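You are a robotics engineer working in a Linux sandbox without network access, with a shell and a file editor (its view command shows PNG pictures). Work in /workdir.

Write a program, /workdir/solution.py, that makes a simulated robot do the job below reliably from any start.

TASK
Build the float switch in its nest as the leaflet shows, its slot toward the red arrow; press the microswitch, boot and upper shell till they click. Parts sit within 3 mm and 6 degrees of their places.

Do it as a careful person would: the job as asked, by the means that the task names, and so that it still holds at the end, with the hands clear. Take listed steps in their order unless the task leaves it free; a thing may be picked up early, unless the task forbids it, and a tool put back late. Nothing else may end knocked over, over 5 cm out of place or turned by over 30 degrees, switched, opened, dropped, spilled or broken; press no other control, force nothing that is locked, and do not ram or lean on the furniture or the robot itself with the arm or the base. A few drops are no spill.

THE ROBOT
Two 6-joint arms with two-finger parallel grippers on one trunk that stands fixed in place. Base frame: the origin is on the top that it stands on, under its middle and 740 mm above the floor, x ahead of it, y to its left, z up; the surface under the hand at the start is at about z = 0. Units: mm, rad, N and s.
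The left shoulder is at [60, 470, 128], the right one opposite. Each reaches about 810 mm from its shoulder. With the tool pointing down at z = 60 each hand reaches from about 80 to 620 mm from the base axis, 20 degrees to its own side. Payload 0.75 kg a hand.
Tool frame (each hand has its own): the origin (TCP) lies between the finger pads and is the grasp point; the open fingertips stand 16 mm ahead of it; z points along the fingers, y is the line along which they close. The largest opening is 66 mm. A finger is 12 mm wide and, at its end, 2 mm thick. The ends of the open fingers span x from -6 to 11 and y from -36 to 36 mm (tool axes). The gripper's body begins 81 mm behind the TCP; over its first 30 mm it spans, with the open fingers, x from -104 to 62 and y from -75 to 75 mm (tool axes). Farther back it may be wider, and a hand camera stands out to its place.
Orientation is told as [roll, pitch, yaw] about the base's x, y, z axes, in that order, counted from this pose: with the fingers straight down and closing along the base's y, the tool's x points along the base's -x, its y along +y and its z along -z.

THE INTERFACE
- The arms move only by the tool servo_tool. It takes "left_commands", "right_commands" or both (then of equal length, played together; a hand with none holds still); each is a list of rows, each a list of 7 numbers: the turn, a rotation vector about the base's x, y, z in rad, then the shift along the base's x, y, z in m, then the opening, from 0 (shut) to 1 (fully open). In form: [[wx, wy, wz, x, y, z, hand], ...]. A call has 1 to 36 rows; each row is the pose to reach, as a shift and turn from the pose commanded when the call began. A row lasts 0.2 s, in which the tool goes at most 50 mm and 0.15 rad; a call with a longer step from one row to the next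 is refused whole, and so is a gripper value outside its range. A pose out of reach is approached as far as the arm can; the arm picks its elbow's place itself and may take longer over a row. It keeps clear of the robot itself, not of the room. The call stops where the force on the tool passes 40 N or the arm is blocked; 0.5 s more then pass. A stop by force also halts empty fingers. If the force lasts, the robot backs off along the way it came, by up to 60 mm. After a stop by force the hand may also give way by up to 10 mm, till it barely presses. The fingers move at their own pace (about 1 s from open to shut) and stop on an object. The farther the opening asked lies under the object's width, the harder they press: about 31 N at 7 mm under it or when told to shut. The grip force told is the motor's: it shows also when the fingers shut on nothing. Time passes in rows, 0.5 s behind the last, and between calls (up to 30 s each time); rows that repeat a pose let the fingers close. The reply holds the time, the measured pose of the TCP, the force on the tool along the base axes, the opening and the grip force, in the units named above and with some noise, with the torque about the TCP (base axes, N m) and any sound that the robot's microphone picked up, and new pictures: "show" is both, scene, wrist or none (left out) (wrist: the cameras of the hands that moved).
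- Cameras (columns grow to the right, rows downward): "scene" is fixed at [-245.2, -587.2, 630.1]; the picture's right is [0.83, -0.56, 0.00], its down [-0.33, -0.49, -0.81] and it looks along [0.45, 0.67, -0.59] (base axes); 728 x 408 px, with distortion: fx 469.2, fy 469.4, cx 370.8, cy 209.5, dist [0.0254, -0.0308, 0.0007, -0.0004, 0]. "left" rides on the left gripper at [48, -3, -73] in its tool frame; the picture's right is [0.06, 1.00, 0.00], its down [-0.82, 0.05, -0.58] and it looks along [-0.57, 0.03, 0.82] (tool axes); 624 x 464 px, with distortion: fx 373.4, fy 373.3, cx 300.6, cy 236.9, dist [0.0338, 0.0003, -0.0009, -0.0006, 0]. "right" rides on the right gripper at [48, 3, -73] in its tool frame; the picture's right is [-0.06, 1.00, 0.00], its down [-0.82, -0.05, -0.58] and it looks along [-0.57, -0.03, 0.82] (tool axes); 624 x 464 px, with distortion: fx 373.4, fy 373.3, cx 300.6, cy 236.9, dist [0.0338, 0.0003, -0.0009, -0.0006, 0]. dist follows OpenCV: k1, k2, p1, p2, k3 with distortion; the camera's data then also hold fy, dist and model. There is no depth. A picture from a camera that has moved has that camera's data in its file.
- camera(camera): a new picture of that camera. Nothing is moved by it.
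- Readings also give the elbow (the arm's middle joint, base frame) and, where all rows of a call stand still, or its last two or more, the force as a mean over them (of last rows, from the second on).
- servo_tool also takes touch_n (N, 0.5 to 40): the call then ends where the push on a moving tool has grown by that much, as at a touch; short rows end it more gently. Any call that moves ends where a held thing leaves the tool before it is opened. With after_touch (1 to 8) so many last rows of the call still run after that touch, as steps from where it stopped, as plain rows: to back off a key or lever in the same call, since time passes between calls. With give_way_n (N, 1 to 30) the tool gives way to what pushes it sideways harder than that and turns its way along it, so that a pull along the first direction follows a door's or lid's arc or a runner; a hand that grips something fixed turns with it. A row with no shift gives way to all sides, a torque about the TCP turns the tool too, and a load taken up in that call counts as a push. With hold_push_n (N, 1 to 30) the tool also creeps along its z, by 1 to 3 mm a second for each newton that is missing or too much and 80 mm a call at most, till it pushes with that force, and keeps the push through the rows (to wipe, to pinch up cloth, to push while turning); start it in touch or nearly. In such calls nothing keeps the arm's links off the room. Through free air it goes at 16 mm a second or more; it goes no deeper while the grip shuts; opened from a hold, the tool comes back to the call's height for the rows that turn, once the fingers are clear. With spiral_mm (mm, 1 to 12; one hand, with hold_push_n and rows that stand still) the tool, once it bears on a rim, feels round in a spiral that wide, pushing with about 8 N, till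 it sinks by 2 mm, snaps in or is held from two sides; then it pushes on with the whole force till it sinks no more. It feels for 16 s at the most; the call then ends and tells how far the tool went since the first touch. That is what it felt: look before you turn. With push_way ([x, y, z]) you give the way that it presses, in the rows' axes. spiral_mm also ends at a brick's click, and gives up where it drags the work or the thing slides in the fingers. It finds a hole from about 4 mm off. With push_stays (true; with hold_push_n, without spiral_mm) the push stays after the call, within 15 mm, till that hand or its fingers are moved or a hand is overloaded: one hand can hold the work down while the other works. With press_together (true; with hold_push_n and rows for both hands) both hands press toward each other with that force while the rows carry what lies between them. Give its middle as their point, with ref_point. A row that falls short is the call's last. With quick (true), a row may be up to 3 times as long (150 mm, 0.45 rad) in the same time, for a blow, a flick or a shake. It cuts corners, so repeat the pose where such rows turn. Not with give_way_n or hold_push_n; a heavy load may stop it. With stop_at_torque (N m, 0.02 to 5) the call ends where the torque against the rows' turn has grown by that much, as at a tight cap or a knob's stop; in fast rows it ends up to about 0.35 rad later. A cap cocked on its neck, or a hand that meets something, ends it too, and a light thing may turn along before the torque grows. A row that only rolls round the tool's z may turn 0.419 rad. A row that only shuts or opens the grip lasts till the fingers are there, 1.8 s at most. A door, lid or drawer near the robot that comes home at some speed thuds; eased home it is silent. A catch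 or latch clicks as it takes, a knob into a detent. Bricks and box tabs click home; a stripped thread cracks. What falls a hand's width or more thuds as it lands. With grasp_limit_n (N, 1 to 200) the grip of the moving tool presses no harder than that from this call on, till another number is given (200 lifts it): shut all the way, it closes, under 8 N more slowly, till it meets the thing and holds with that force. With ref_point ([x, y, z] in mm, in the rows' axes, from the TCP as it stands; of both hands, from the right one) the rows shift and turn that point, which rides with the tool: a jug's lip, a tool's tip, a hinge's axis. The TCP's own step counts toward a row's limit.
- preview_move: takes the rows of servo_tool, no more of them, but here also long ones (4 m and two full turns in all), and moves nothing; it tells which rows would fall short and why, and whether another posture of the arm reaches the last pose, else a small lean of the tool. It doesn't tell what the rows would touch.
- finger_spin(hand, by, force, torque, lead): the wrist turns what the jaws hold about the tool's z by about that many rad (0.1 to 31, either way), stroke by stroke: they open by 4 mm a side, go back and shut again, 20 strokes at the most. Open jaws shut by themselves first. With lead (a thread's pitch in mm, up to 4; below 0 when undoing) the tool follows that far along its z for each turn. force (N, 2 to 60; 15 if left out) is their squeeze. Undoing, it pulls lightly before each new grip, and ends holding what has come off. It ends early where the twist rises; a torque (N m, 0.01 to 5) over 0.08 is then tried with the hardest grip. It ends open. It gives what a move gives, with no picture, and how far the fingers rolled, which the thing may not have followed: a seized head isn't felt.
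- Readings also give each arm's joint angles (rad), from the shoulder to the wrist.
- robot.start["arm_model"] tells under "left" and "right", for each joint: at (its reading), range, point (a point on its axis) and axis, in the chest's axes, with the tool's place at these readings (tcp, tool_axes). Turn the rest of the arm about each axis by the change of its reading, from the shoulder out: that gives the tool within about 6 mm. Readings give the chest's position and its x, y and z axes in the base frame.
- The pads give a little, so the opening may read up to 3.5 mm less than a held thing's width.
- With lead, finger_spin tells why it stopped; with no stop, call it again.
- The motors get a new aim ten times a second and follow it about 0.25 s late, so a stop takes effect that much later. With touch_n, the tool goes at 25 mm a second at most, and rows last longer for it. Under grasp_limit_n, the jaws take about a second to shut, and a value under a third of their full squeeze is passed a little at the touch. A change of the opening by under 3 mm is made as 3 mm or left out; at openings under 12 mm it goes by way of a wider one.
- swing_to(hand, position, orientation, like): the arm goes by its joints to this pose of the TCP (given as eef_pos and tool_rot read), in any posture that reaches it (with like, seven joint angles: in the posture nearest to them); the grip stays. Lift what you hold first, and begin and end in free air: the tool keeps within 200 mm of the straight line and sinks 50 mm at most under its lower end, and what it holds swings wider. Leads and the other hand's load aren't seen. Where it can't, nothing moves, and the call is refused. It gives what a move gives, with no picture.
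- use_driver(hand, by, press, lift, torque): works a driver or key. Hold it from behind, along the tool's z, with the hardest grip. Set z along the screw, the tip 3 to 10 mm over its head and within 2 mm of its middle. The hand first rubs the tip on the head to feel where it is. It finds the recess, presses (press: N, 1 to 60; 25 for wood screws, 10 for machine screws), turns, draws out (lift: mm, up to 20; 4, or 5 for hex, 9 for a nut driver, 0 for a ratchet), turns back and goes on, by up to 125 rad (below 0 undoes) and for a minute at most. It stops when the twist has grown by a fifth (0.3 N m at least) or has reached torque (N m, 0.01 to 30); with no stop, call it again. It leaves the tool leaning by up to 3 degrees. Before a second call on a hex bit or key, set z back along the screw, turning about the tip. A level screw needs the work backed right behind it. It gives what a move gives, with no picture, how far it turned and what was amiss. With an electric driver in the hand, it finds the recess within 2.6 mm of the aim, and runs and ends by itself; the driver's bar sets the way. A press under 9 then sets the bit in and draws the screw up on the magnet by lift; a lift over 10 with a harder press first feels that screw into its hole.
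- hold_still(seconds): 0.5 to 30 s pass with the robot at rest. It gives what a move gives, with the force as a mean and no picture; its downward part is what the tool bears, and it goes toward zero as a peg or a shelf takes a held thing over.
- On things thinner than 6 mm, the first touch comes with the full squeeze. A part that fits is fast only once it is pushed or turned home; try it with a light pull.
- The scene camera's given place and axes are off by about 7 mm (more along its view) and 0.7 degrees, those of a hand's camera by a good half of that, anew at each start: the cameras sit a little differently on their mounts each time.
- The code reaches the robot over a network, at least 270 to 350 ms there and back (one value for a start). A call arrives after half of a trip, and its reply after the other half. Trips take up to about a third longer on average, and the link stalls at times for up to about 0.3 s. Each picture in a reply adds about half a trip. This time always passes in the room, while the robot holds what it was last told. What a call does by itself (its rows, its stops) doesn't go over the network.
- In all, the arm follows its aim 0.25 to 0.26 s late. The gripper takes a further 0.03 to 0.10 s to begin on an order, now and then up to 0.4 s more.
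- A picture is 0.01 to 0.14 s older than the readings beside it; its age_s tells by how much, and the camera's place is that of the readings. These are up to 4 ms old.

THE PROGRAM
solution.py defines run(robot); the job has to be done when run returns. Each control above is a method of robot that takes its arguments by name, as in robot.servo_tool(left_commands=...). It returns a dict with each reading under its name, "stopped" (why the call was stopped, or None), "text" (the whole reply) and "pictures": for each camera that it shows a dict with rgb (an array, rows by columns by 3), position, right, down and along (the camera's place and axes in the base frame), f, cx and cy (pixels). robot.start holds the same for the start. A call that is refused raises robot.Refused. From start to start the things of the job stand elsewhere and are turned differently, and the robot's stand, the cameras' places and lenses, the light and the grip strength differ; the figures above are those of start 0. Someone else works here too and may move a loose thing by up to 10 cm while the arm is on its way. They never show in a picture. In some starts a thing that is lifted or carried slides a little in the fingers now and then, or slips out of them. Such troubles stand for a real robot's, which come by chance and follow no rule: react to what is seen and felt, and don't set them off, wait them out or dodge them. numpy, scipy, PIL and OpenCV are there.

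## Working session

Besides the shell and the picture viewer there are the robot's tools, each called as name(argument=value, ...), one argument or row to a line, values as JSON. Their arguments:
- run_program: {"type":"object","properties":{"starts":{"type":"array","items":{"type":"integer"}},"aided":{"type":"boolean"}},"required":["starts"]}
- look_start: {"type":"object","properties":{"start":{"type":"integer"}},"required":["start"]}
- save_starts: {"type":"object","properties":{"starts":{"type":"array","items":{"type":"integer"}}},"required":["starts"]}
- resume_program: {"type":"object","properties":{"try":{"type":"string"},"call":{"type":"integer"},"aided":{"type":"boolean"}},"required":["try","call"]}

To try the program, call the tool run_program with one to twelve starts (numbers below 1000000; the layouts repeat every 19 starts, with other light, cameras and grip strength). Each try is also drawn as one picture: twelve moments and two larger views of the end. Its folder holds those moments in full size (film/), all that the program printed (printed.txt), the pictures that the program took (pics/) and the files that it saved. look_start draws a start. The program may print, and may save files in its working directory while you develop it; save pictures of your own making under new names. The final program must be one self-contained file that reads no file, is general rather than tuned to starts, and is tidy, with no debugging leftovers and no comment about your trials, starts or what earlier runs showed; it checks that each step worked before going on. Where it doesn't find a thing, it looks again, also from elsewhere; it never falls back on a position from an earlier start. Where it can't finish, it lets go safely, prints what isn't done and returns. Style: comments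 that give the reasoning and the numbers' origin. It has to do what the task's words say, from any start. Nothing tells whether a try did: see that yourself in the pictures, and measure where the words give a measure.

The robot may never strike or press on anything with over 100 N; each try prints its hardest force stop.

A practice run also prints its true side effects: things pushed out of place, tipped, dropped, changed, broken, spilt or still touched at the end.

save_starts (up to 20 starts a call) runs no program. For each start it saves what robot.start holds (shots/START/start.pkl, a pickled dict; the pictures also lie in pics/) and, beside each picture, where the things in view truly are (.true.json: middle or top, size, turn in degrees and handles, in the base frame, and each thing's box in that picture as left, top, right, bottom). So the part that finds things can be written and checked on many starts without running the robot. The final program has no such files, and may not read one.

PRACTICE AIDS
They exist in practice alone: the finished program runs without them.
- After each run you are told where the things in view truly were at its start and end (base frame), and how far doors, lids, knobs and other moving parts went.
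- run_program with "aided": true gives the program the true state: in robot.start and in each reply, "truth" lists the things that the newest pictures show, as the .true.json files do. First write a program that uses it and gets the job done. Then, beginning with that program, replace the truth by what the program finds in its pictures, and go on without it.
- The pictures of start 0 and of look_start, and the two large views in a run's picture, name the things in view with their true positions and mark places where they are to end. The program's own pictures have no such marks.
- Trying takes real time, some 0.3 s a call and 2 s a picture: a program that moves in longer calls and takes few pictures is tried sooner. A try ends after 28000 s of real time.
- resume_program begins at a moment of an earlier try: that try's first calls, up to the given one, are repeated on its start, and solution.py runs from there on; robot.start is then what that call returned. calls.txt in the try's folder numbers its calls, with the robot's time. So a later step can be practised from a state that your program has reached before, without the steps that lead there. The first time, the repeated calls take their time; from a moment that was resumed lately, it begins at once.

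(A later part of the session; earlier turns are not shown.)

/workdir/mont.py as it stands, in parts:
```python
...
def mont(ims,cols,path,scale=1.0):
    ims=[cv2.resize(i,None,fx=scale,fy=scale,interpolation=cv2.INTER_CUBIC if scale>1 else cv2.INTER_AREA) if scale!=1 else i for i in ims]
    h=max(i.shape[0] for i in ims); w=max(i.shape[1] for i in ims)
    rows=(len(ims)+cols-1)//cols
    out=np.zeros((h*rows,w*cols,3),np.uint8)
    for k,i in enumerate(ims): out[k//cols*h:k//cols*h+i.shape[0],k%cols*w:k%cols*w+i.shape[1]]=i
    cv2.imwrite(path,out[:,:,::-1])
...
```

```bash
cd /workdir && ls runs/023_start65/pics | grep png | tr '\n' ' ' | cut -c1-4000; echo; cat mont.py; sed -n 1,240p src/g_hand.py
```

```text
000_left.png 000_right.png 000_scene.png 003_left.png 005_left.png 006_right.png 007_right.png 009_left.png 010_left.png 012_left.png 013_left.png 014_left.png 016_left.png 017_left.png 018_left.png 021_right.png 023_right.png 024_right.png 025_right.png 027_right.png 028_right.png 030_right.png 031_right.png 034_left.png 036_left.png 037_left.png 039_left.png 042_left.png 045_right.png 046_right.png 048_right.png 049_right.png 053_right.png 058_left.png 059_left.png 060_left.png 064_left.png 065_left.png 071_left.png 074_right.png 076_right.png 077_right.png 080_right.png 083_right.png 084_right.png 086_right.png 087_right.png 088_right.png 089_right.png 090_right.png 100_right.png 101_right.png 102_right.png 103_right.png 104_right.png 114_right.png 120_right.png 121_right.png 123_right.png 124_right.png 125_right.png 129_right.png 130_right.png 131_right.png 132_right.png 133_right.png 138_right.png 139_right.png 140_right.png 146_right.png 151_right.png 152_right.png 154_right.png 155_right.png 156_right.png 162_right.png 163_right.png 164_right.png 165_right.png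 166_right.png 167_right.png 168_right.png 169_right.png 178_right.png 179_right.png 180_right.png 181_right.png 191_right.png 197_right.png 198_right.png 199_right.png 200_right.png 201_right.png 205_right.png 206_right.png 207_right.png 208_right.png 209_right.png 218_right.png 219_right.png 220_right.png 221_right.png 222_right.png 232_right.png 237_right.png 238_right.png 239_right.png 241_right.png 242_right.png 245_right.png 246_right.png 247_right.png 248_right.png 249_right.png 250_right.png 251_right.png 252_right.png 253_right.png 259_right.png 261_left.png 262_left.png 263_left.png 269_left.png 270_left.png 275_left.png 277_right.png 279_right.png 280_right.png 283_right.png 284_right.png 285_right.png 286_right.png 287_right.png 288_right.png 289_right.png 290_right.png 291_right.png 292_right.png 298_right.png 300_left.png 301_left.png 302_left.png 303_left.png 304_left.png 306_left.png 307_left.png 308_left.png 309_left.png 310_left.png 312_right.png 313_right.png 314_right.png 315_right.png 316_right.png 317_right.png 318_right.png 320_left.png 322_left.png 323_left.png 324_left.png 325_left.png 326_left.png 327_left.png 328_left.png 329_left.png 330_left.png 332_left.png 333_left.png 334_left.png 336_right.png 337_right.png 338_right.png 339_right.png 340_right.png 341_right.png 342_right.png 343_right.png 345_left.png 347_left.png 348_left.png 349_left.png 350_left.png 351_left.png 352_left.png 353_left.png 354_left.png 355_left.png 356_left.png 358_right.png 359_right.png 360_right.png 362_right.png 363_right.png 364_right.png 365_right.png 366_right.png 368_left.png 369_left.png 376_left.png 377_left.png 378_left.png 379_left.png 380_left.png 381_left.png 382_left.png 383_left.png 384_left.png 385_left.png 387_left.png 388_left.png 390_right.png 391_right.png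 392_right.png 393_right.png 394_right.png 395_right.png 396_right.png 398_right.png 400_left.png 401_left.png 404_right.png 405_right.png 406_right.png 407_right.png 408_right.png 410_left.png 411_left.png 413_right.png 414_right.png 415_right.png 418_right.png 420_right.png 421_right.png 422_right.png 424_left.png 425_left.png 428_right.png 431_right.png 433_left.png 434_left.png 436_right.png 438_left.png 439_left.png 440_left.png 441_left.png 442_left.png 443_left.png 444_left.png 445_left.png 446_left.png 447_left.png 449_left.png 451_right.png 452_right.png 453_right.png 454_right.png 455_right.png 456_right.png 457_right.png 458_right.png 460_right.png 

import cv2, numpy as np
def mont(ims,cols,path,scale=1.0):
    ims=[cv2.resize(i,None,fx=scale,fy=scale,interpolation=cv2.INTER_CUBIC if scale>1 else cv2.INTER_AREA) if scale!=1 else i for i in ims]
    h=max(i.shape[0] for i in ims); w=max(i.shape[1] for i in ims)
    rows=(len(ims)+cols-1)//cols
    out=np.zeros((h*rows,w*cols,3),np.uint8)
    for k,i in enumerate(ims): out[k//cols*h:k//cols*h+i.shape[0],k%cols*w:k%cols*w+i.shape[1]]=i
    cv2.imwrite(path,out[:,:,::-1])
def plot(series,title='',w=800,h=190,x=None,dots=False):
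    im=np.full((h,w,3),255,np.uint8); ys=np.concatenate([np.asarray(s,float) for s in series]); lo,hi=np.nanmin(ys),np.nanmax(ys); hi+=1e-9
    X=[np.arange(len(s)) if x is None else np.asarray(x,float) for s in series]; x0=min(a.min() for a in X); x1=max(a.max() for a in X)+1e-9
    fy=lambda v:h-12-(v-lo)/(hi-lo)*(h-24)
    st=10**np.floor(np.log10((hi-lo)/2)); st*=5 if (hi-lo)/st>15 else 2 if (hi-lo)/st>7 else 1
    for v in np.arange(np.ceil(lo/st)*st,hi,st):
        cv2.line(im,(40,int(fy(v))),(w,int(fy(v))),(220,220,220)); cv2.putText(im,f'{v:.4g}',(0,int(fy(v))+4),0,.4,(0,0,0))
    for k,(s,xx) in enumerate(zip(series,X)):
        p=np.c_[45+(xx-x0)/(x1-x0)*(w-55),fy(np.asarray(s,float))]; p=p[np.isfinite(p).all(1)].astype(np.int32); c=[(220,0,0),(0,0,220),(0,0,0),(0,160,0),(200,0,200),(220,140,0)][k%6]
        if not dots: cv2.polylines(im,[p],False,c,1,cv2.LINE_AA)
        for u in p: cv2.circle(im,tuple(int(v) for v in u),2 if dots else 1,c,-1)
    cv2.putText(im,f'{title} x:{x0:.3g}..{x1:.3g}',(50,12),0,.45,(0,0,0)); return im


# ---------------------------------------------------------------- what a hand does

def tip_height(T):
    return apply(T, TIP)[2]


class Hand(Arm):
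    """An arm with its camera and jaws. It nears everything in steps and corrects each by what it sees."""

    bench = move = None

    def travel(self, goal, look=True):
        """Go to a pose over all that stands on the table, no higher than leaves 10 mm of room."""
        points = self.bench.obstacles(self.load and self.load.part)
        opening = max(self.opening, self.aimed_opening)
        stride = 35 if not self.load else 12 if self.load.part is BALL else 25  # a ball that slips out rolls on
        # Where a hand that turns would sweep the leaflet, it first draws back to x = 330.
        for height, farthest in product((50, 80, 120, 170), (np.inf, 330)):
            start, end = (pose((min(farthest - T[0, 3], 0), 0, max(height - tip_height(T), 0))) @ T
                          for T in (self.tool(), goal))
            if self.solve(start, self.q + self.errors[:6], -0.012) is None or self.solve(end) is None:
                continue
            up, over = self.line(start, 20), self.solve(end)
            shares = eased(max(abs(over - up[-1]).max() / 0.16, norm(end[:3, 3] - start[:3, 3]) / stride))
            across = [up[-1] + (over - up[-1]) * share for share in shares]
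            if all(min(room(points, self.tool(q), opening, self.load)) > 10 for q in across[1:-1]):
                down = self.line(goal, 15, over) if apart(goal, end, 100) > 1 else []
                return self.follow(up + across + down, look)
        raise Trouble(f'the {self.side} hand has no free way there')

    def station(self, y, pitch=0.0):
        """A pose high over the table and before the leaflet: the wrist y mm out to its own side,
        the hand pitched back by pitch degrees."""
        R = tool_turn(0, (0, np.radians(pitch)))
        return pose((250, self.sign * y, 480) + 200 * R[:, 2], R)

    def park(self):
        """Go where it is clear of the work and of the other hand."""
        if apart(self.tool(), self.station(360), 100) > 40:
            self.travel(self.station(360), look=False)

    def view_from(self, point, distance, turns):
        """Look at a point with the first of some tool turns that the arm can take up; None if it can't with any."""
        for R in turns:
            # The middle of what the fingers leave free of the picture lies 16 degrees off the tool's axis.
            T = pose(point - R @ (self.camera_mount()[:3, 3] + distance * np.array([-0.28, 0, 0.96])), R)
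            reached = self.solve(T, spare=0.5 * Planner.SPARE + 0.02) is not None
            if reached and min(room(self.bench.obstacles(), T, FULL_OPENING)) > 25:
                self.travel(T)
                return View(self)
        return None

    def take_in(self, view):
        """Bring what was sighted in a view to bear on where the hand, its load and the things are."""
        mount = self.camera_mount()
        self.bench.scene.solve()
        self.slop = view.slop if view.settled else self.slop
        if self.load:
            # The load was seen from the camera, so it moves with the camera's estimated mount.
            self.load.pose, self.load.guess = self.camera_mount() @ inv(mount) @ [self.load.pose, self.load.guess]

    def see_part(self, part, loose):
        """Tells whether the last picture shows a loose part."""
        view = View(self)
        if not self.bench.locate(view, part, loose):
            return False
        self.take_in(view)
        return True

    def see_work(self):
        """See the load and the nest with what is in it."""
        view = View(self)
        if self.load and not (self.holds() and self.bench.see_load(view)):
            raise Trouble(f'the {self.load.part.name} is not in the hand as it was')
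        for part in (NEST, LOWER):
            if part in self.bench.built and not self.bench.sight(view, part, 2):
                self.bench.sight(view, part, 6, 0.7)
        self.take_in(view)
        return view

    def holds(self):
        """Whether the jaws press on something other than each other; empty, they reach their aim within 3 mm."""
        return self.opening > self.aimed_opening + 3 and self.reply[self.side + '_grip_force'] > 5

    # ------------------------------------------------------------ taking

    def over_grip(self, back):
        """The tool's pose so far back along its fingers from the grip on the part, where that was seen last."""
        return self.bench.things[self.move.part].pose @ self.move.grip @ pose(-UP * back)

    def approach(self, move, backs):
        """Come in to a part in steps that end so many mm short of the grip, looking before each."""
        part, self.move, self.aimed_opening, self.heard = move.part, move, move.opening, ''
        planned = self.bench.things[part].pose
        self.travel(self.over_grip(Planner.BACK))
        # The survey has it to within 9 mm, a close view to within 2.
        for back, loose in zip(backs, (9, 2, 2)):
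            if not self.see_part(part, loose):
                if loose > 2:
                    self.bench.lose(part)
                raise Trouble(f'the {part.name} is not to be seen where it was')
            if apart(self.bench.things[part].pose, planned, 40) > 16:  # beyond the room that the plan has left
                self.bench.failures.pop()
                raise Moved(f'the {part.name} lies elsewhere than was thought')
            trace('   off', step_to(self.over_grip(0), self.tool()) * DEG)
            self.go(self.over_grip(back), 8, look=back > 0)

    def drag(self, move):
        """Draw a part over the table under the shut fingertips."""
        part, things = move.part, self.bench.things
        self.approach(move, [22])
        self.jaws(0)
        self.go(raised(self.over_grip(0), -5), 3, free=False)
        trace('   on top', step_to(self.tool(), self.over_grip(0)) * DEG, self.reply[self.side + '_force'])
        # The fingertips hold on it hardly better than it does on the table; at 15 N its own weight counts for little.
        shift = (move.goal - things[part].pose)[:3, 3]
        self.follow(self.line(pose(shift) @ self.tool(), 5), free=False, press=15)
        trace('   dragged', step_to(self.tool(), move.goal @ move.grip) * DEG, self.reply[self.side + '_force'])
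        # It may have stayed behind anywhere on the way.
        self.bench.note(part, pose(0.7 * shift) @ things[part].pose)
        self.bench.lose(part)
        self.go(raised(self.tool(), 40))

    def pick(self, move):
        """Take a part and lift it."""
        part, things, grip = move.part, self.bench.things, self.over_grip
        self.approach(move, [22, 7, 0])
        # A move ends within about 1.5 mm of its aim, unless the hand has met something.
        for _ in range(3):
            trace('   grip', step_to(grip(0), self.tool()) * DEG)
            if apart(self.tool(), grip(0), 0) < 1.8:
                break
            self.go(grip(0), 2, free=False)
        if apart(self.tool(), grip(0), 0) > 4:
            raise Trouble(f'something keeps the fingers from the {part.name}')
        # The jaws centre and square it, but along them it stays where it lay.
        off = apply(inv(self.tool()) @ things[part].pose, part.middle) - apply(inv(move.grip), part.middle)
        held = pose(off * [1, 0, 1]) @ inv(move.grip)
        # So far under its width, the jaws keep their full squeeze if it slides down to where it is narrower.
        self.jaws(move.width - 16)
        trace('   closed', self.opening, move.width, self.reply[self.side + '_grip_force'])
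        if not (self.holds() and -4.5 < self.opening - move.width < 2):  # the pads give by up to 3.5 mm
            raise Trouble(f'the jaws have not got the {part.name}')
        self.load = Thing(part, held)
        self.bench.lose(part)
        self.go(raised(self.tool(), 30), 8, look=True)
        self.see_load()

    def see_load(self):
        """Make sure that the load is still there, and see how it is held."""
        if not self.holds():
            raise Trouble(f'the {self.load.part.name} has slipped out of the jaws')
        self.bench.see_load(View(self))

    # ------------------------------------------------------------ putting down

    def bringing(self, goal):
        """The tool's pose that has the load at goal."""
        return goal @ inv(self.load.pose)

    def lean_on(self, q, forces):
        """Aim past the angles q so that the fingertips press down with these forces (N) in turn."""
        down = np.sign(self.push(q, 1)) * (abs(self.push(q, 1)) > 1e-4)
        self.send([self.lead(q, down) + self.push(q, force) for force in forces])

    def let_go(self, play):
        """Open by play mm, draw the fingers out, and look."""
        self.bench.last_seen[self.load.part], self.load = self.tool() @ self.load.pose, None
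        self.jaws(self.move.width + play)
        self.go(self.tool() @ pose(-UP * 35), 8, look=True)

    def put_down(self, goal):
        """Set the load on the table, and see where it has come to lie."""
        part = self.load.part
        self.travel(raised(self.bringing(goal), 20))
        self.see_load()
        self.go(raised(self.bringing(goal), 3), 6)
        # Away from the nest the table's height is sure to 3 mm only: go on till the hand stays behind.
        for depth in (2, 4, 6):
            self.go(raised(self.bringing(goal), -depth), 2, free=False)
            trace('   down', depth, step_to(self.tool(), self.bringing(goal)) * DEG, self.reply[self.side + '_force'])
            if tip_height(self.tool()) > tip_height(self.bringing(goal)) - depth + 1.2:
                break
        # Take the pressure off first, or the fingers would jump down as they open.
        self.send([(self.command + self.lead(self.q, 0)) / 2, self.lead(self.q, 0)])
        self.let_go(10)
        T = self.bench.last_seen[part]
        self.bench.things[part] = Thing(part, rested(part, T) if part is not BALL else pose(goal[:3, 3]))
        if not self.see_part(part, 4):
            self.bench.lose(part)

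    # ------------------------------------------------------------ building

    def home_of(self, part):
        """Like Bench.home, but turned the way the part is being set in."""
        return self.bench.things[NEST if part is LOWER else LOWER].pose @ self.move.goal

    def over_home(self, height):
        """The tool's pose that has the load so high over its place."""
        return raised(self.bringing(self.home_of(self.load.part)), height)

    def miss(self):
        """The step by which the load is off its place."""
        return step_to(self.tool(), self.over_home(0))

    def line_up(self, heights):
        """Come down over the place in steps of (height, tolerance), and at each correct by what is seen
        till no corner of the load is farther off than that."""
        for height, tolerance in heights:
            for _ in range(4):
                move = self.go if norm(self.miss()[3:5]) < 10 else self.travel
                move(self.over_home(height), look=True)
                self.see_work()
                trace('   hover', height, self.miss() * DEG)
                if norm(self.miss()[3:5]) + self.load.part.reach * abs(self.miss()[2]) < tolerance:
                    break

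    def press_home(self):
        """Lower the load into its place and press; tells whether it is home."""
        clicks = self.load.part.clicks
        self.go(self.over_home(0), 2, free=False)
        trace('   down', self.miss() * DEG, self.reply[self.side + '_force'], self.heard)
        for radius in (1.2, 2.2):
            if self.miss()[5] > 3:
                # It has caught on an edge: circle under light pressure till it slips in.
                level = self.over_home(self.miss()[5] - 2.5)
                ring = [self.solve_near(pose(at) @ level, self.q, 0.1) for at in circle(radius, 0, 8)]
                self.follow(ring + ring[:2], free=False)
                trace('   circled', self.miss() * DEG, self.reply[self.side + '_force'], self.heard)
                self.go(self.over_home(0), 2, free=False)
                trace('   down', self.miss() * DEG, self.reply[self.side + '_force'], self.heard)
        q = self.solve_near(self.over_home(0), self.q, 0.1)
        # Push fits take 6 to 30 N. Press harder by steps till it clicks, staying under the 40 N that stop the arm.
        for force in (4, 10, 16, 22, 28) if clicks else (4,):
            self.lean_on(q, (force - 3, force, force))
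            trace('   press', force, self.miss() * DEG, self.reply[self.side + '_force'], self.heard)
            if 'snap' in self.heard or norm(self.reply[self.side + '_force']) > 33:
                break
```

```bash
cd /workdir && sed -n 240,312p src/g_hand.py; cat src/h_job.py; cat src/dev_log.py src/dev_run.py
```

```text
                break
        down = self.miss()[5] < 2.5
        # Let off at once, the arm would spring up and jolt the work.
        self.lean_on(q, np.linspace(force, -1, force // 5 + 3)[1:])
        trace('   relaxed', self.miss() * DEG, self.reply[self.side + '_force'], self.heard)
        return 'snap' in self.heard if clicks else down

    def set_in(self):
        """Build the load in, let go, and make sure that it sits in its place."""
        part, things = self.load.part, self.bench.things
        if part is BALL:
            # The cage has no room for the fingers beside the ball: they stop 1 mm over its sides, and the ball drops in.
            self.line_up([(30, 2), (CAGE_SIDE + 1 - CAGE_FLOOR - BALL.grip, 0.9)])
        else:
            # At 32 mm it clears the parts beside it, at 13 the lower shell's lip and at 8 the ribs and the nest's frame.
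            self.line_up([(32, 2), (13, 1), (8, 0.7)])
            if not self.press_home():
                self.line_up([(13, 1), (8, 0.6)])
                if not self.press_home():
                    raise Trouble(f'the {part.name} does not go home')
        self.let_go(7)  # wider, the fingers would meet the lower shell's wall
        things[part] = Thing(part, self.home_of(part))
        if part is not LOWER:
            # It has half a millimetre of play in the nest.
            things[LOWER] = Thing(LOWER, things[LOWER].pose, (0.002, 0.002, 0.1, 5, 5, 0.3))
        view = self.see_work()
        # A part that has clicked is fast.
        if not (part.clicks or self.bench.in_place(view, part)):
            raise Trouble(f'the {part.name} is not to be seen in its place')
        self.bench.count_as_built(part)

    def centre_ball(self, move):
        """The ball has 7 mm to roll either way. Off its middle, roll it back under the shut fingertips,
        which go twice as far as it does. Tells whether it is seen in the cage."""
        def tips(along, height):
            return self.bench.home(BALL) @ pose((along, 0, height)) @ move.grip
        self.move, self.aimed_opening = move, move.opening
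        self.travel(tips(0, 25))
        for _ in range(4):
            off = self.bench.ball_off_middle(self.see_work())
            if off is None or abs(off) < 1.7:  # seen to about 1 mm, it is then within the 3 mm allowed
                break
            self.jaws(0)
            self.go(tips(1.5 * off, 6))
            for along, height in ((1.5 * off, -2), (-0.5 * off, -2), (-0.5 * off, 6)):
                self.go(tips(along, height), 1.5, free=False)
                trace('   roll', step_to(self.tool(), tips(along, height)) * DEG, self.reply[self.side + '_force'])
            self.aimed_opening = move.opening
            self.go(tips(0, 25), look=True)
        return off is not None

    def recover(self):
        """After trouble: get clear of the table, and put down what the jaws still hold."""
        if self.move and self.move.into_nest and self.move.part.clicks and 'snap' in self.heard:
            self.bench.count_as_built(self.move.part)
            self.load = None
        if self.load and not self.holds():
            part, T = self.load.part, self.tool() @ self.load.pose
            over_home = self.move.into_nest and norm(self.miss()[3:5]) < 10
            self.bench.last_seen[part], self.load = self.home_of(part) if over_home else rested(part, T), None
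        if not self.load and tip_height(self.tool()) < 45:  # lower, the fingers may be round something
            self.jaws(max(self.opening, self.move.width + 7))
            self.go(self.tool() @ pose(-UP * 40), 8)
        if self.load or not self.command_known:
            self.go(raised(self.tool(), max(65 - tip_height(self.tool()), 1)), 8)
        if not self.command_known:
            self.swing(self.q)  # on the spot, only to know the commanded pose again
        if self.load:
            move = Planner(self.bench, [self], self.load.part).way_out(self.move, self.tool() @ self.load.pose)
            if not move:
                raise GiveUp(f'there is no place to put the {self.load.part.name} down')
            self.move = move
            self.put_down(move.goal)


# ---------------------------------------------------------------- the job

class Job:
    """Both hands at the bench. One works at a time, while the other is parked."""

    TRIES = 20  # moves and searches for one part; it needs up to 3, and each slip adds 2 or 3

    def __init__(self, robot):
        self.hands = [Hand(robot, side) for side in ('left', 'right')]
        self.bench, self.asides = Bench(self.hands), cycle([0, 50, -40])
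        for hand in self.hands:
            hand.bench = self.bench

    def survey(self):
        """Pictures of the whole table, each hand of its half, and each time from other places than the last."""
        views, aside = [], next(self.asides)
        for hand in self.hands:
            self.make_way(hand)
            hand.aimed_opening = FULL_OPENING
            # The fingers leave free a strip of about 25 degrees, so these views overlap by half.
            for y, pitches in ((260, (-8, 4, 16, 28)), (100, (33, 21, 9, -3))):
                for pitch in pitches:
                    station = hand.station(y + aside, pitch + aside / 10)
                    if hand.solve(station) is not None:
                        hand.travel(station)
                        views.append(View(hand))
            hand.park()
        return views

    def calibrate(self):
        """Each camera sees its own fingers, and then the nest from many sides: that tells how the arm's
        readings are off. The leaflet, by which the table's free top is known, is placed anew as that improves."""
        bench = self.bench
        for hand in self.hands:
            hand.swing(hand.solve(hand.station(360)))
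        for hand in self.hands:
            for opening in (30, FULL_OPENING):
                hand.jaws(opening, look=True)
                bench.scene.sight_fingers(View(hand))
                bench.scene.solve()
        mark('survey')
        views = []
        for _ in range(3):
            views += self.survey()
            bench.find_leaflet(views)
            bench.find_nest(views)
            if NEST in bench.things:
                break
        else:
            raise GiveUp('the nest is not to be seen')
        bench.find_leaflet(views)
        mark('nest')
        for hand in self.hands:
            for yaw, roll, pitch, distance in ((0, 0, 0, 230), (50, 0, 20, 200), (100, 15, 0, 200), (100, 0, 0, 170),
                                               (0, 0, -20, 200), (-50, 0, 0, 170)):
                turns = [tool_turn(-hand.sign * np.radians(yaw), np.radians([-hand.sign * (roll + more), pitch]))
                         for more in (0, 10, 20, 30)]
                view = hand.view_from(bench.things[NEST].pose[:3, 3], distance, turns)
                if view and bench.sight_nest(view):
                    views.append(view)
            hand.park()
        bench.find_leaflet(views)
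        bench.find_parts(views, ORDER)
        bench.scene.lasting = len(bench.scene.sightings)

    def look_down(self, T, distance, yaw):
        """A view of a place from above, by the hand on its side or else by the other; None if neither gets there."""
        for hand in sorted(self.hands, key=lambda hand: -hand.sign * T[1, 3]):
            self.make_way(hand)
            hand.aimed_opening = FULL_OPENING
            turns = [tool_turn(-hand.sign * yaw, np.radians([-hand.sign * roll, pitch]))
                     for roll in (0, 15, 30) for pitch in (0, 15, 30, -15)]
            view = hand.view_from(T[:3, 3] * [1, 1, 0], distance, turns)
            if view:
                return view
        return None

    def take_stock(self, part):
        """Look for a part where it was last: from near, from higher up and from another side.
        Then look at what a mishap may have moved beside it."""
        bench = self.bench
        for distance, yaw in ((180, 0), (290, 0), (180, 1.3)):
            if part not in bench.things:
                bench.note(part, bench.last_seen[part])
            view = self.look_down(bench.things[part].pose, distance, yaw)
            if view and bench.in_view(view, NEST):
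                bench.sight(view, NEST, 6, 0.7)
            # It may have dropped straight into its place.
            due = view and part is self.left_to_do()[0] and not part.clicks
            if due and apart(bench.things[part].pose, bench.home(part), 0) < 30 and bench.in_place(view, part, 0.68):
                bench.count_as_built(part)
                break
            if view and bench.locate(view, part, 9):
                view.arm.take_in(view)
                break
            bench.lose(part)
        for other in ORDER if view else ():
            if other is part or other not in bench.things or not bench.in_view(view, other):
                continue
            if other not in bench.built:
                if not bench.locate(view, other, 3):
                    bench.lose(other)
            elif other in (WEIGHT, CAGE, BALL) and not bench.in_place(view, other):
                bench.built.remove(other)
                bench.lose(other)

    def find(self, part):
        """Look for a part: round where it was last, then over the whole table."""
        bench = self.bench
        if part in bench.things or part in bench.last_seen:
            self.take_stock(part)
        if part not in bench.things:
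            bench.find_parts(self.survey(), ORDER, fallen=True)
        if part not in bench.things:
            print(f'The {part.name} is not to be seen.')

    def make_way(self, hand):
        for other in self.hands:
            if other is not hand:
                other.park()

    def check_ball(self):
        """Pressing the other parts home may have set the ball rolling: see to it before the upper shell hides it."""
        bench, move = self.bench, Planner(self.bench, self.hands, BALL).touch_ball()
        if move:
            mark('check ball')
            self.make_way(move.arm)
            if move.arm.centre_ball(move):
                return
        views = (self.look_down(bench.home(BALL), 180, yaw) for yaw in (0, 1.3))
        if not any(view and bench.in_place(view, BALL) for view in views):
            bench.built.remove(BALL)
            bench.lose(BALL)
            raise Moved('the ball is no longer in its cage')

    def shift(self, part, clear_away):
        """One move of a part, into the nest or on the way there."""
        move = Planner(self.bench, self.hands, part).plan(clear_away)
        if not move:
            raise Trouble(f'no hand can take the {part.name}')
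        if part is UPPER and move.into_nest and not self.bench.lies_on(part, self.bench.things[part].pose):
            self.check_ball()
        hand = move.arm
        trace('MOVE', part.name, hand.side, 'into nest' if move.into_nest else move.goal[:3, 3], 'tilt', round(np.degrees(np.arccos(min(1, -(self.bench.things[part].pose @ move.grip)[2, 2])))), 'cost', round(move.cost, 1), 'at', self.bench.things[part].pose[:3, 3])
        self.make_way(hand)
        self.bench.failures.append(move)
        mark('pick ' + part.name)
        if not move.width:
            hand.drag(move)
        elif move.into_nest:
            hand.pick(move)
            mark('in ' + part.name)
            hand.set_in()
        else:
            hand.pick(move)
            mark('put ' + part.name)
            hand.put_down(move.goal)
        self.bench.failures.pop()

    def left_to_do(self):
        return [part for part in ORDER if part not in self.bench.built]

    def next_part(self, tries):
        """The part that is due by the leaflet, unless a later one must be seen to first: one whose place
        isn't known, since no hand can keep clear of that, or one that lies in the nest or the lower shell."""
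        things, (due, *later) = self.bench.things, self.left_to_do()
        unseen = [part for part in later if part not in things and tries[part] < 3]
        in_the_way = [part for part in later if part in things and self.bench.lies_on(part, things[part].pose)]
        return (unseen + in_the_way + [due])[0]

    def build(self):
        """Move part after part; after trouble, first get clear and find that part again."""
        tries, troubled = dict.fromkeys(ORDER, 0), None
        while self.left_to_do():
            part = troubled or self.next_part(tries)
            tries[part] += 1
            if tries[part] > self.TRIES:
                raise GiveUp(f"the {part.name} {'would not go in' if part in self.bench.things else 'was not found'}")
            try:
                if troubled or part not in self.bench.things:
                    mark('find ' + part.name)
                    for hand in self.hands:
                        hand.recover()
                    if part not in self.bench.built:
                        self.find(part)
                    troubled = None
                else:
                    self.shift(part, clear_away=part is not self.left_to_do()[0])
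            except (Trouble, np.linalg.LinAlgError) as trouble:
                print(f'Trying again: {trouble}.')
                trace('TROUBLE', trouble)
                troubled = None if isinstance(trouble, Moved) else part

    def wind_up(self):
        """Put down what a hand still holds and take both hands away."""
        for hand in self.hands:
            try:
                hand.recover()
                hand.park()
            except (Trouble, GiveUp) as trouble:
                print(f'The {hand.side} hand is not put away: {trouble}.')


def run(robot):
    job = Job(robot)
    try:
        job.calibrate()
        job.build()
        print('The float switch is built.')
    except Exception as reason:  # whatever it is, no hand may be left holding or pressing on something
        trace(traceback.format_exc())
        print(f"Not done, as {reason}. Still to go in: {', '.join(part.name for part in job.left_to_do())}.")
    job.wind_up()


import pickle, time, traceback, copy
np.set_printoptions(linewidth=220, suppress=True, precision=1)
class Logged:
    def __init__(s, robot):
        s._r, s.start, s.Refused, s.log, s.tag = robot, robot.start, robot.Refused, [], ''
        s.log.append(dict(name='start', kw={}, o=s.strip(robot.start), tag=''))
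    def strip(s, o):
        o = dict(o); o['pictures'] = {k: {a: b for a, b in p.items() if a != 'rgb'} for k, p in o.get('pictures', {}).items()}; return o
    def __getattr__(s, name):
        def call(**kw):
            e = dict(name=name, kw=copy.deepcopy(kw), o=None, tag=s.tag); s.log.append(e)
            o = getattr(s._r, name)(**kw); e['o'] = s.strip(o); s.last = o; return o
        return call
    def save(s): pickle.dump(s.log, open('log.pkl', 'wb'))
TRUTH = {'lower float shell': LOWER, 'ballast weight': WEIGHT, 'ball cage': CAGE, 'steel ball': BALL, 'microswitch': SWITCH, 'cable boot': BOOT, 'upper float shell': UPPER}
def truth(o):
    t = o.get('truth', []); t = t['things'] if isinstance(t, dict) else t
    return {TRUTH[a['name']]: a for a in t if a['name'] in TRUTH}
_follow = Arm.follow
def follow(self, path, look=False, free=True, press=0):
    lag = self.lag.copy(); q0 = self.q
    r = _follow(self, path, look, free, press)
    steps = np.diff(np.vstack([q0, *path]), axis=0)
    if hasattr(self.robot, 'log'): self.robot.log[-1]['move'] = dict(side=self.side, q0=q0, goal=path[-1], q=self.q, lag=lag, ways=np.sign(steps[-1]) * (abs(steps).sum(0) > .0006), last=steps[-1], n=len(path), free=free)
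    return r
Arm.follow = follow
DEG = np.array([57.3] * 3 + [1] * 3)
TRACE = []
def trace(*a):
    TRACE.append((f'{len(LOG[0].log) - 1:4d} ' if LOG else '') + ' '.join(str(np.array(x)) if isinstance(x, list) and x and isinstance(x[0], float) else str(x) for x in a).replace('np.float64', '').replace('np.float32', ''))
    if VERBOSE: print(TRACE[-1])
VERBOSE = False
LOG = []
def mark(tag):
    if LOG: LOG[0].tag = tag
_settle = EdgeFit.settle
def settle(self, *a, **k):
    r = _settle(self, *a, **k)
    if LOG: LOG[0].log[-1].setdefault('fits', []).append((getattr(self, 'name', None), self.T, self.score))
    return r
EdgeFit.settle = settle
_init = EdgeFit.__init__
def init(self, picture, mesh, *a, **k):
    _init(self, picture, mesh, *a, **k); self.name = next((p.name for p in ORDER + [NEST] if p.mesh is mesh), None)
EdgeFit.__init__ = init
import io, os, glob
class Saver(pickle.Pickler):
    def persistent_id(s, o):
        if isinstance(o, type) and o.__module__ == __name__: return ('class', o.__name__)
        if isinstance(o, Part): return ('part', o.name)
        if isinstance(o, Logged): return ('robot', 0)
        if isinstance(o, Picture) or isinstance(o, dict) and 'pictures' in o: return ('none', 0)
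class Loader(pickle.Unpickler):
    def persistent_load(s, k):
        return globals()[k[1]] if k[0] == 'class' else next(p for p in ORDER + [NEST, LEAFLET] if p.name == k[1]) if k[0] == 'part' else LOG[0] if k[0] == 'robot' and LOG else None
_shift = Job.shift
def shift(self, *a, **k):
    if LOG: Saver(open('state_%d_%.1f.pkl' % (len(LOG[0].log) - 1, LOG[0].last['clock']), 'wb')).dump(self)
    return _shift(self, *a, **k)
Job.shift = shift
_calibrate, _job_init = Job.calibrate, Job.__init__
def job_init(self, robot):
    robot.last = start = robot.start
    if start['clock'] < 1: return _job_init(self, robot)
    for f in sorted(glob.glob('/workdir/runs/*/state_*.pkl'))[::-1]:
        if abs(float(f.split('_')[-1][:-4]) - start['clock']) < 3:
            job = Loader(open(f, 'rb')).load()
            if all(norm(h.chain(h.q)[0][:3, 3] - start[h.side + '_eef_pos']) < 3 for h in job.hands if h.load is None and h.side in start['pictures']):
                trace('RESUMED', f); self.__dict__.update(job.__dict__); self.resumed = True
                for h in self.hands: h.heard = ''; h.read(start); h.command_known = True
                return
    raise GiveUp('no saved state')
Job.__init__ = job_init
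Job.calibrate = lambda self: None if getattr(self, 'resumed', 0) else _calibrate(self)
_run = run
def run(robot):
    robot = Logged(robot); LOG.append(robot); t0 = time.process_time()
    try: _run(robot)
    except Exception: traceback.print_exc(limit=-3); trace(traceback.format_exc())
    trace('END cpu', round(time.process_time() - t0), 'clock', robot.last['clock'], 'pics', sum(len(e['o']['pictures']) for e in robot.log if e['o']))
    robot.save(); open('trace.txt', 'w').write('\n'.join(TRACE) + '\n'); print(TRACE[-1])
```

```bash
cd /workdir && python - <<E
from mont import *
from PIL import Image
P='runs/023_start65/pics/'
names='058_left 060_left 065_left 071_left 074_right 076_right 077_right 080_right 083_right 084_right 086_right 087_right 088_right 089_right 090_right 100_right'.split()
ims=[]
for n in names:
    im=np.array(Image.open(P+n+'.png').convert('RGB')); cv2.putText(im,n,(5,20),0,.7,(255,0,0),2); ims.append(im)
mont(ims,4,'tmp/m.png',0.75)
E
cat runs/023_start65/pics/087_right.json | cut -c1-600
```

```text
{"position": [191.6, -79.1, 103.6], "right": [-0.9945, 0.0874, 0.058], "down": [0.1049, 0.8164, 0.5678], "along": [0.0023, 0.5708, -0.8211], "f": 373.4, "cx": 300.6, "cy": 236.9, "fy": 373.3, "dist": [0.0338, 0.0003, -0.0009, -0.0006, 0], "model": "radial", "age_s": 0.025}
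```

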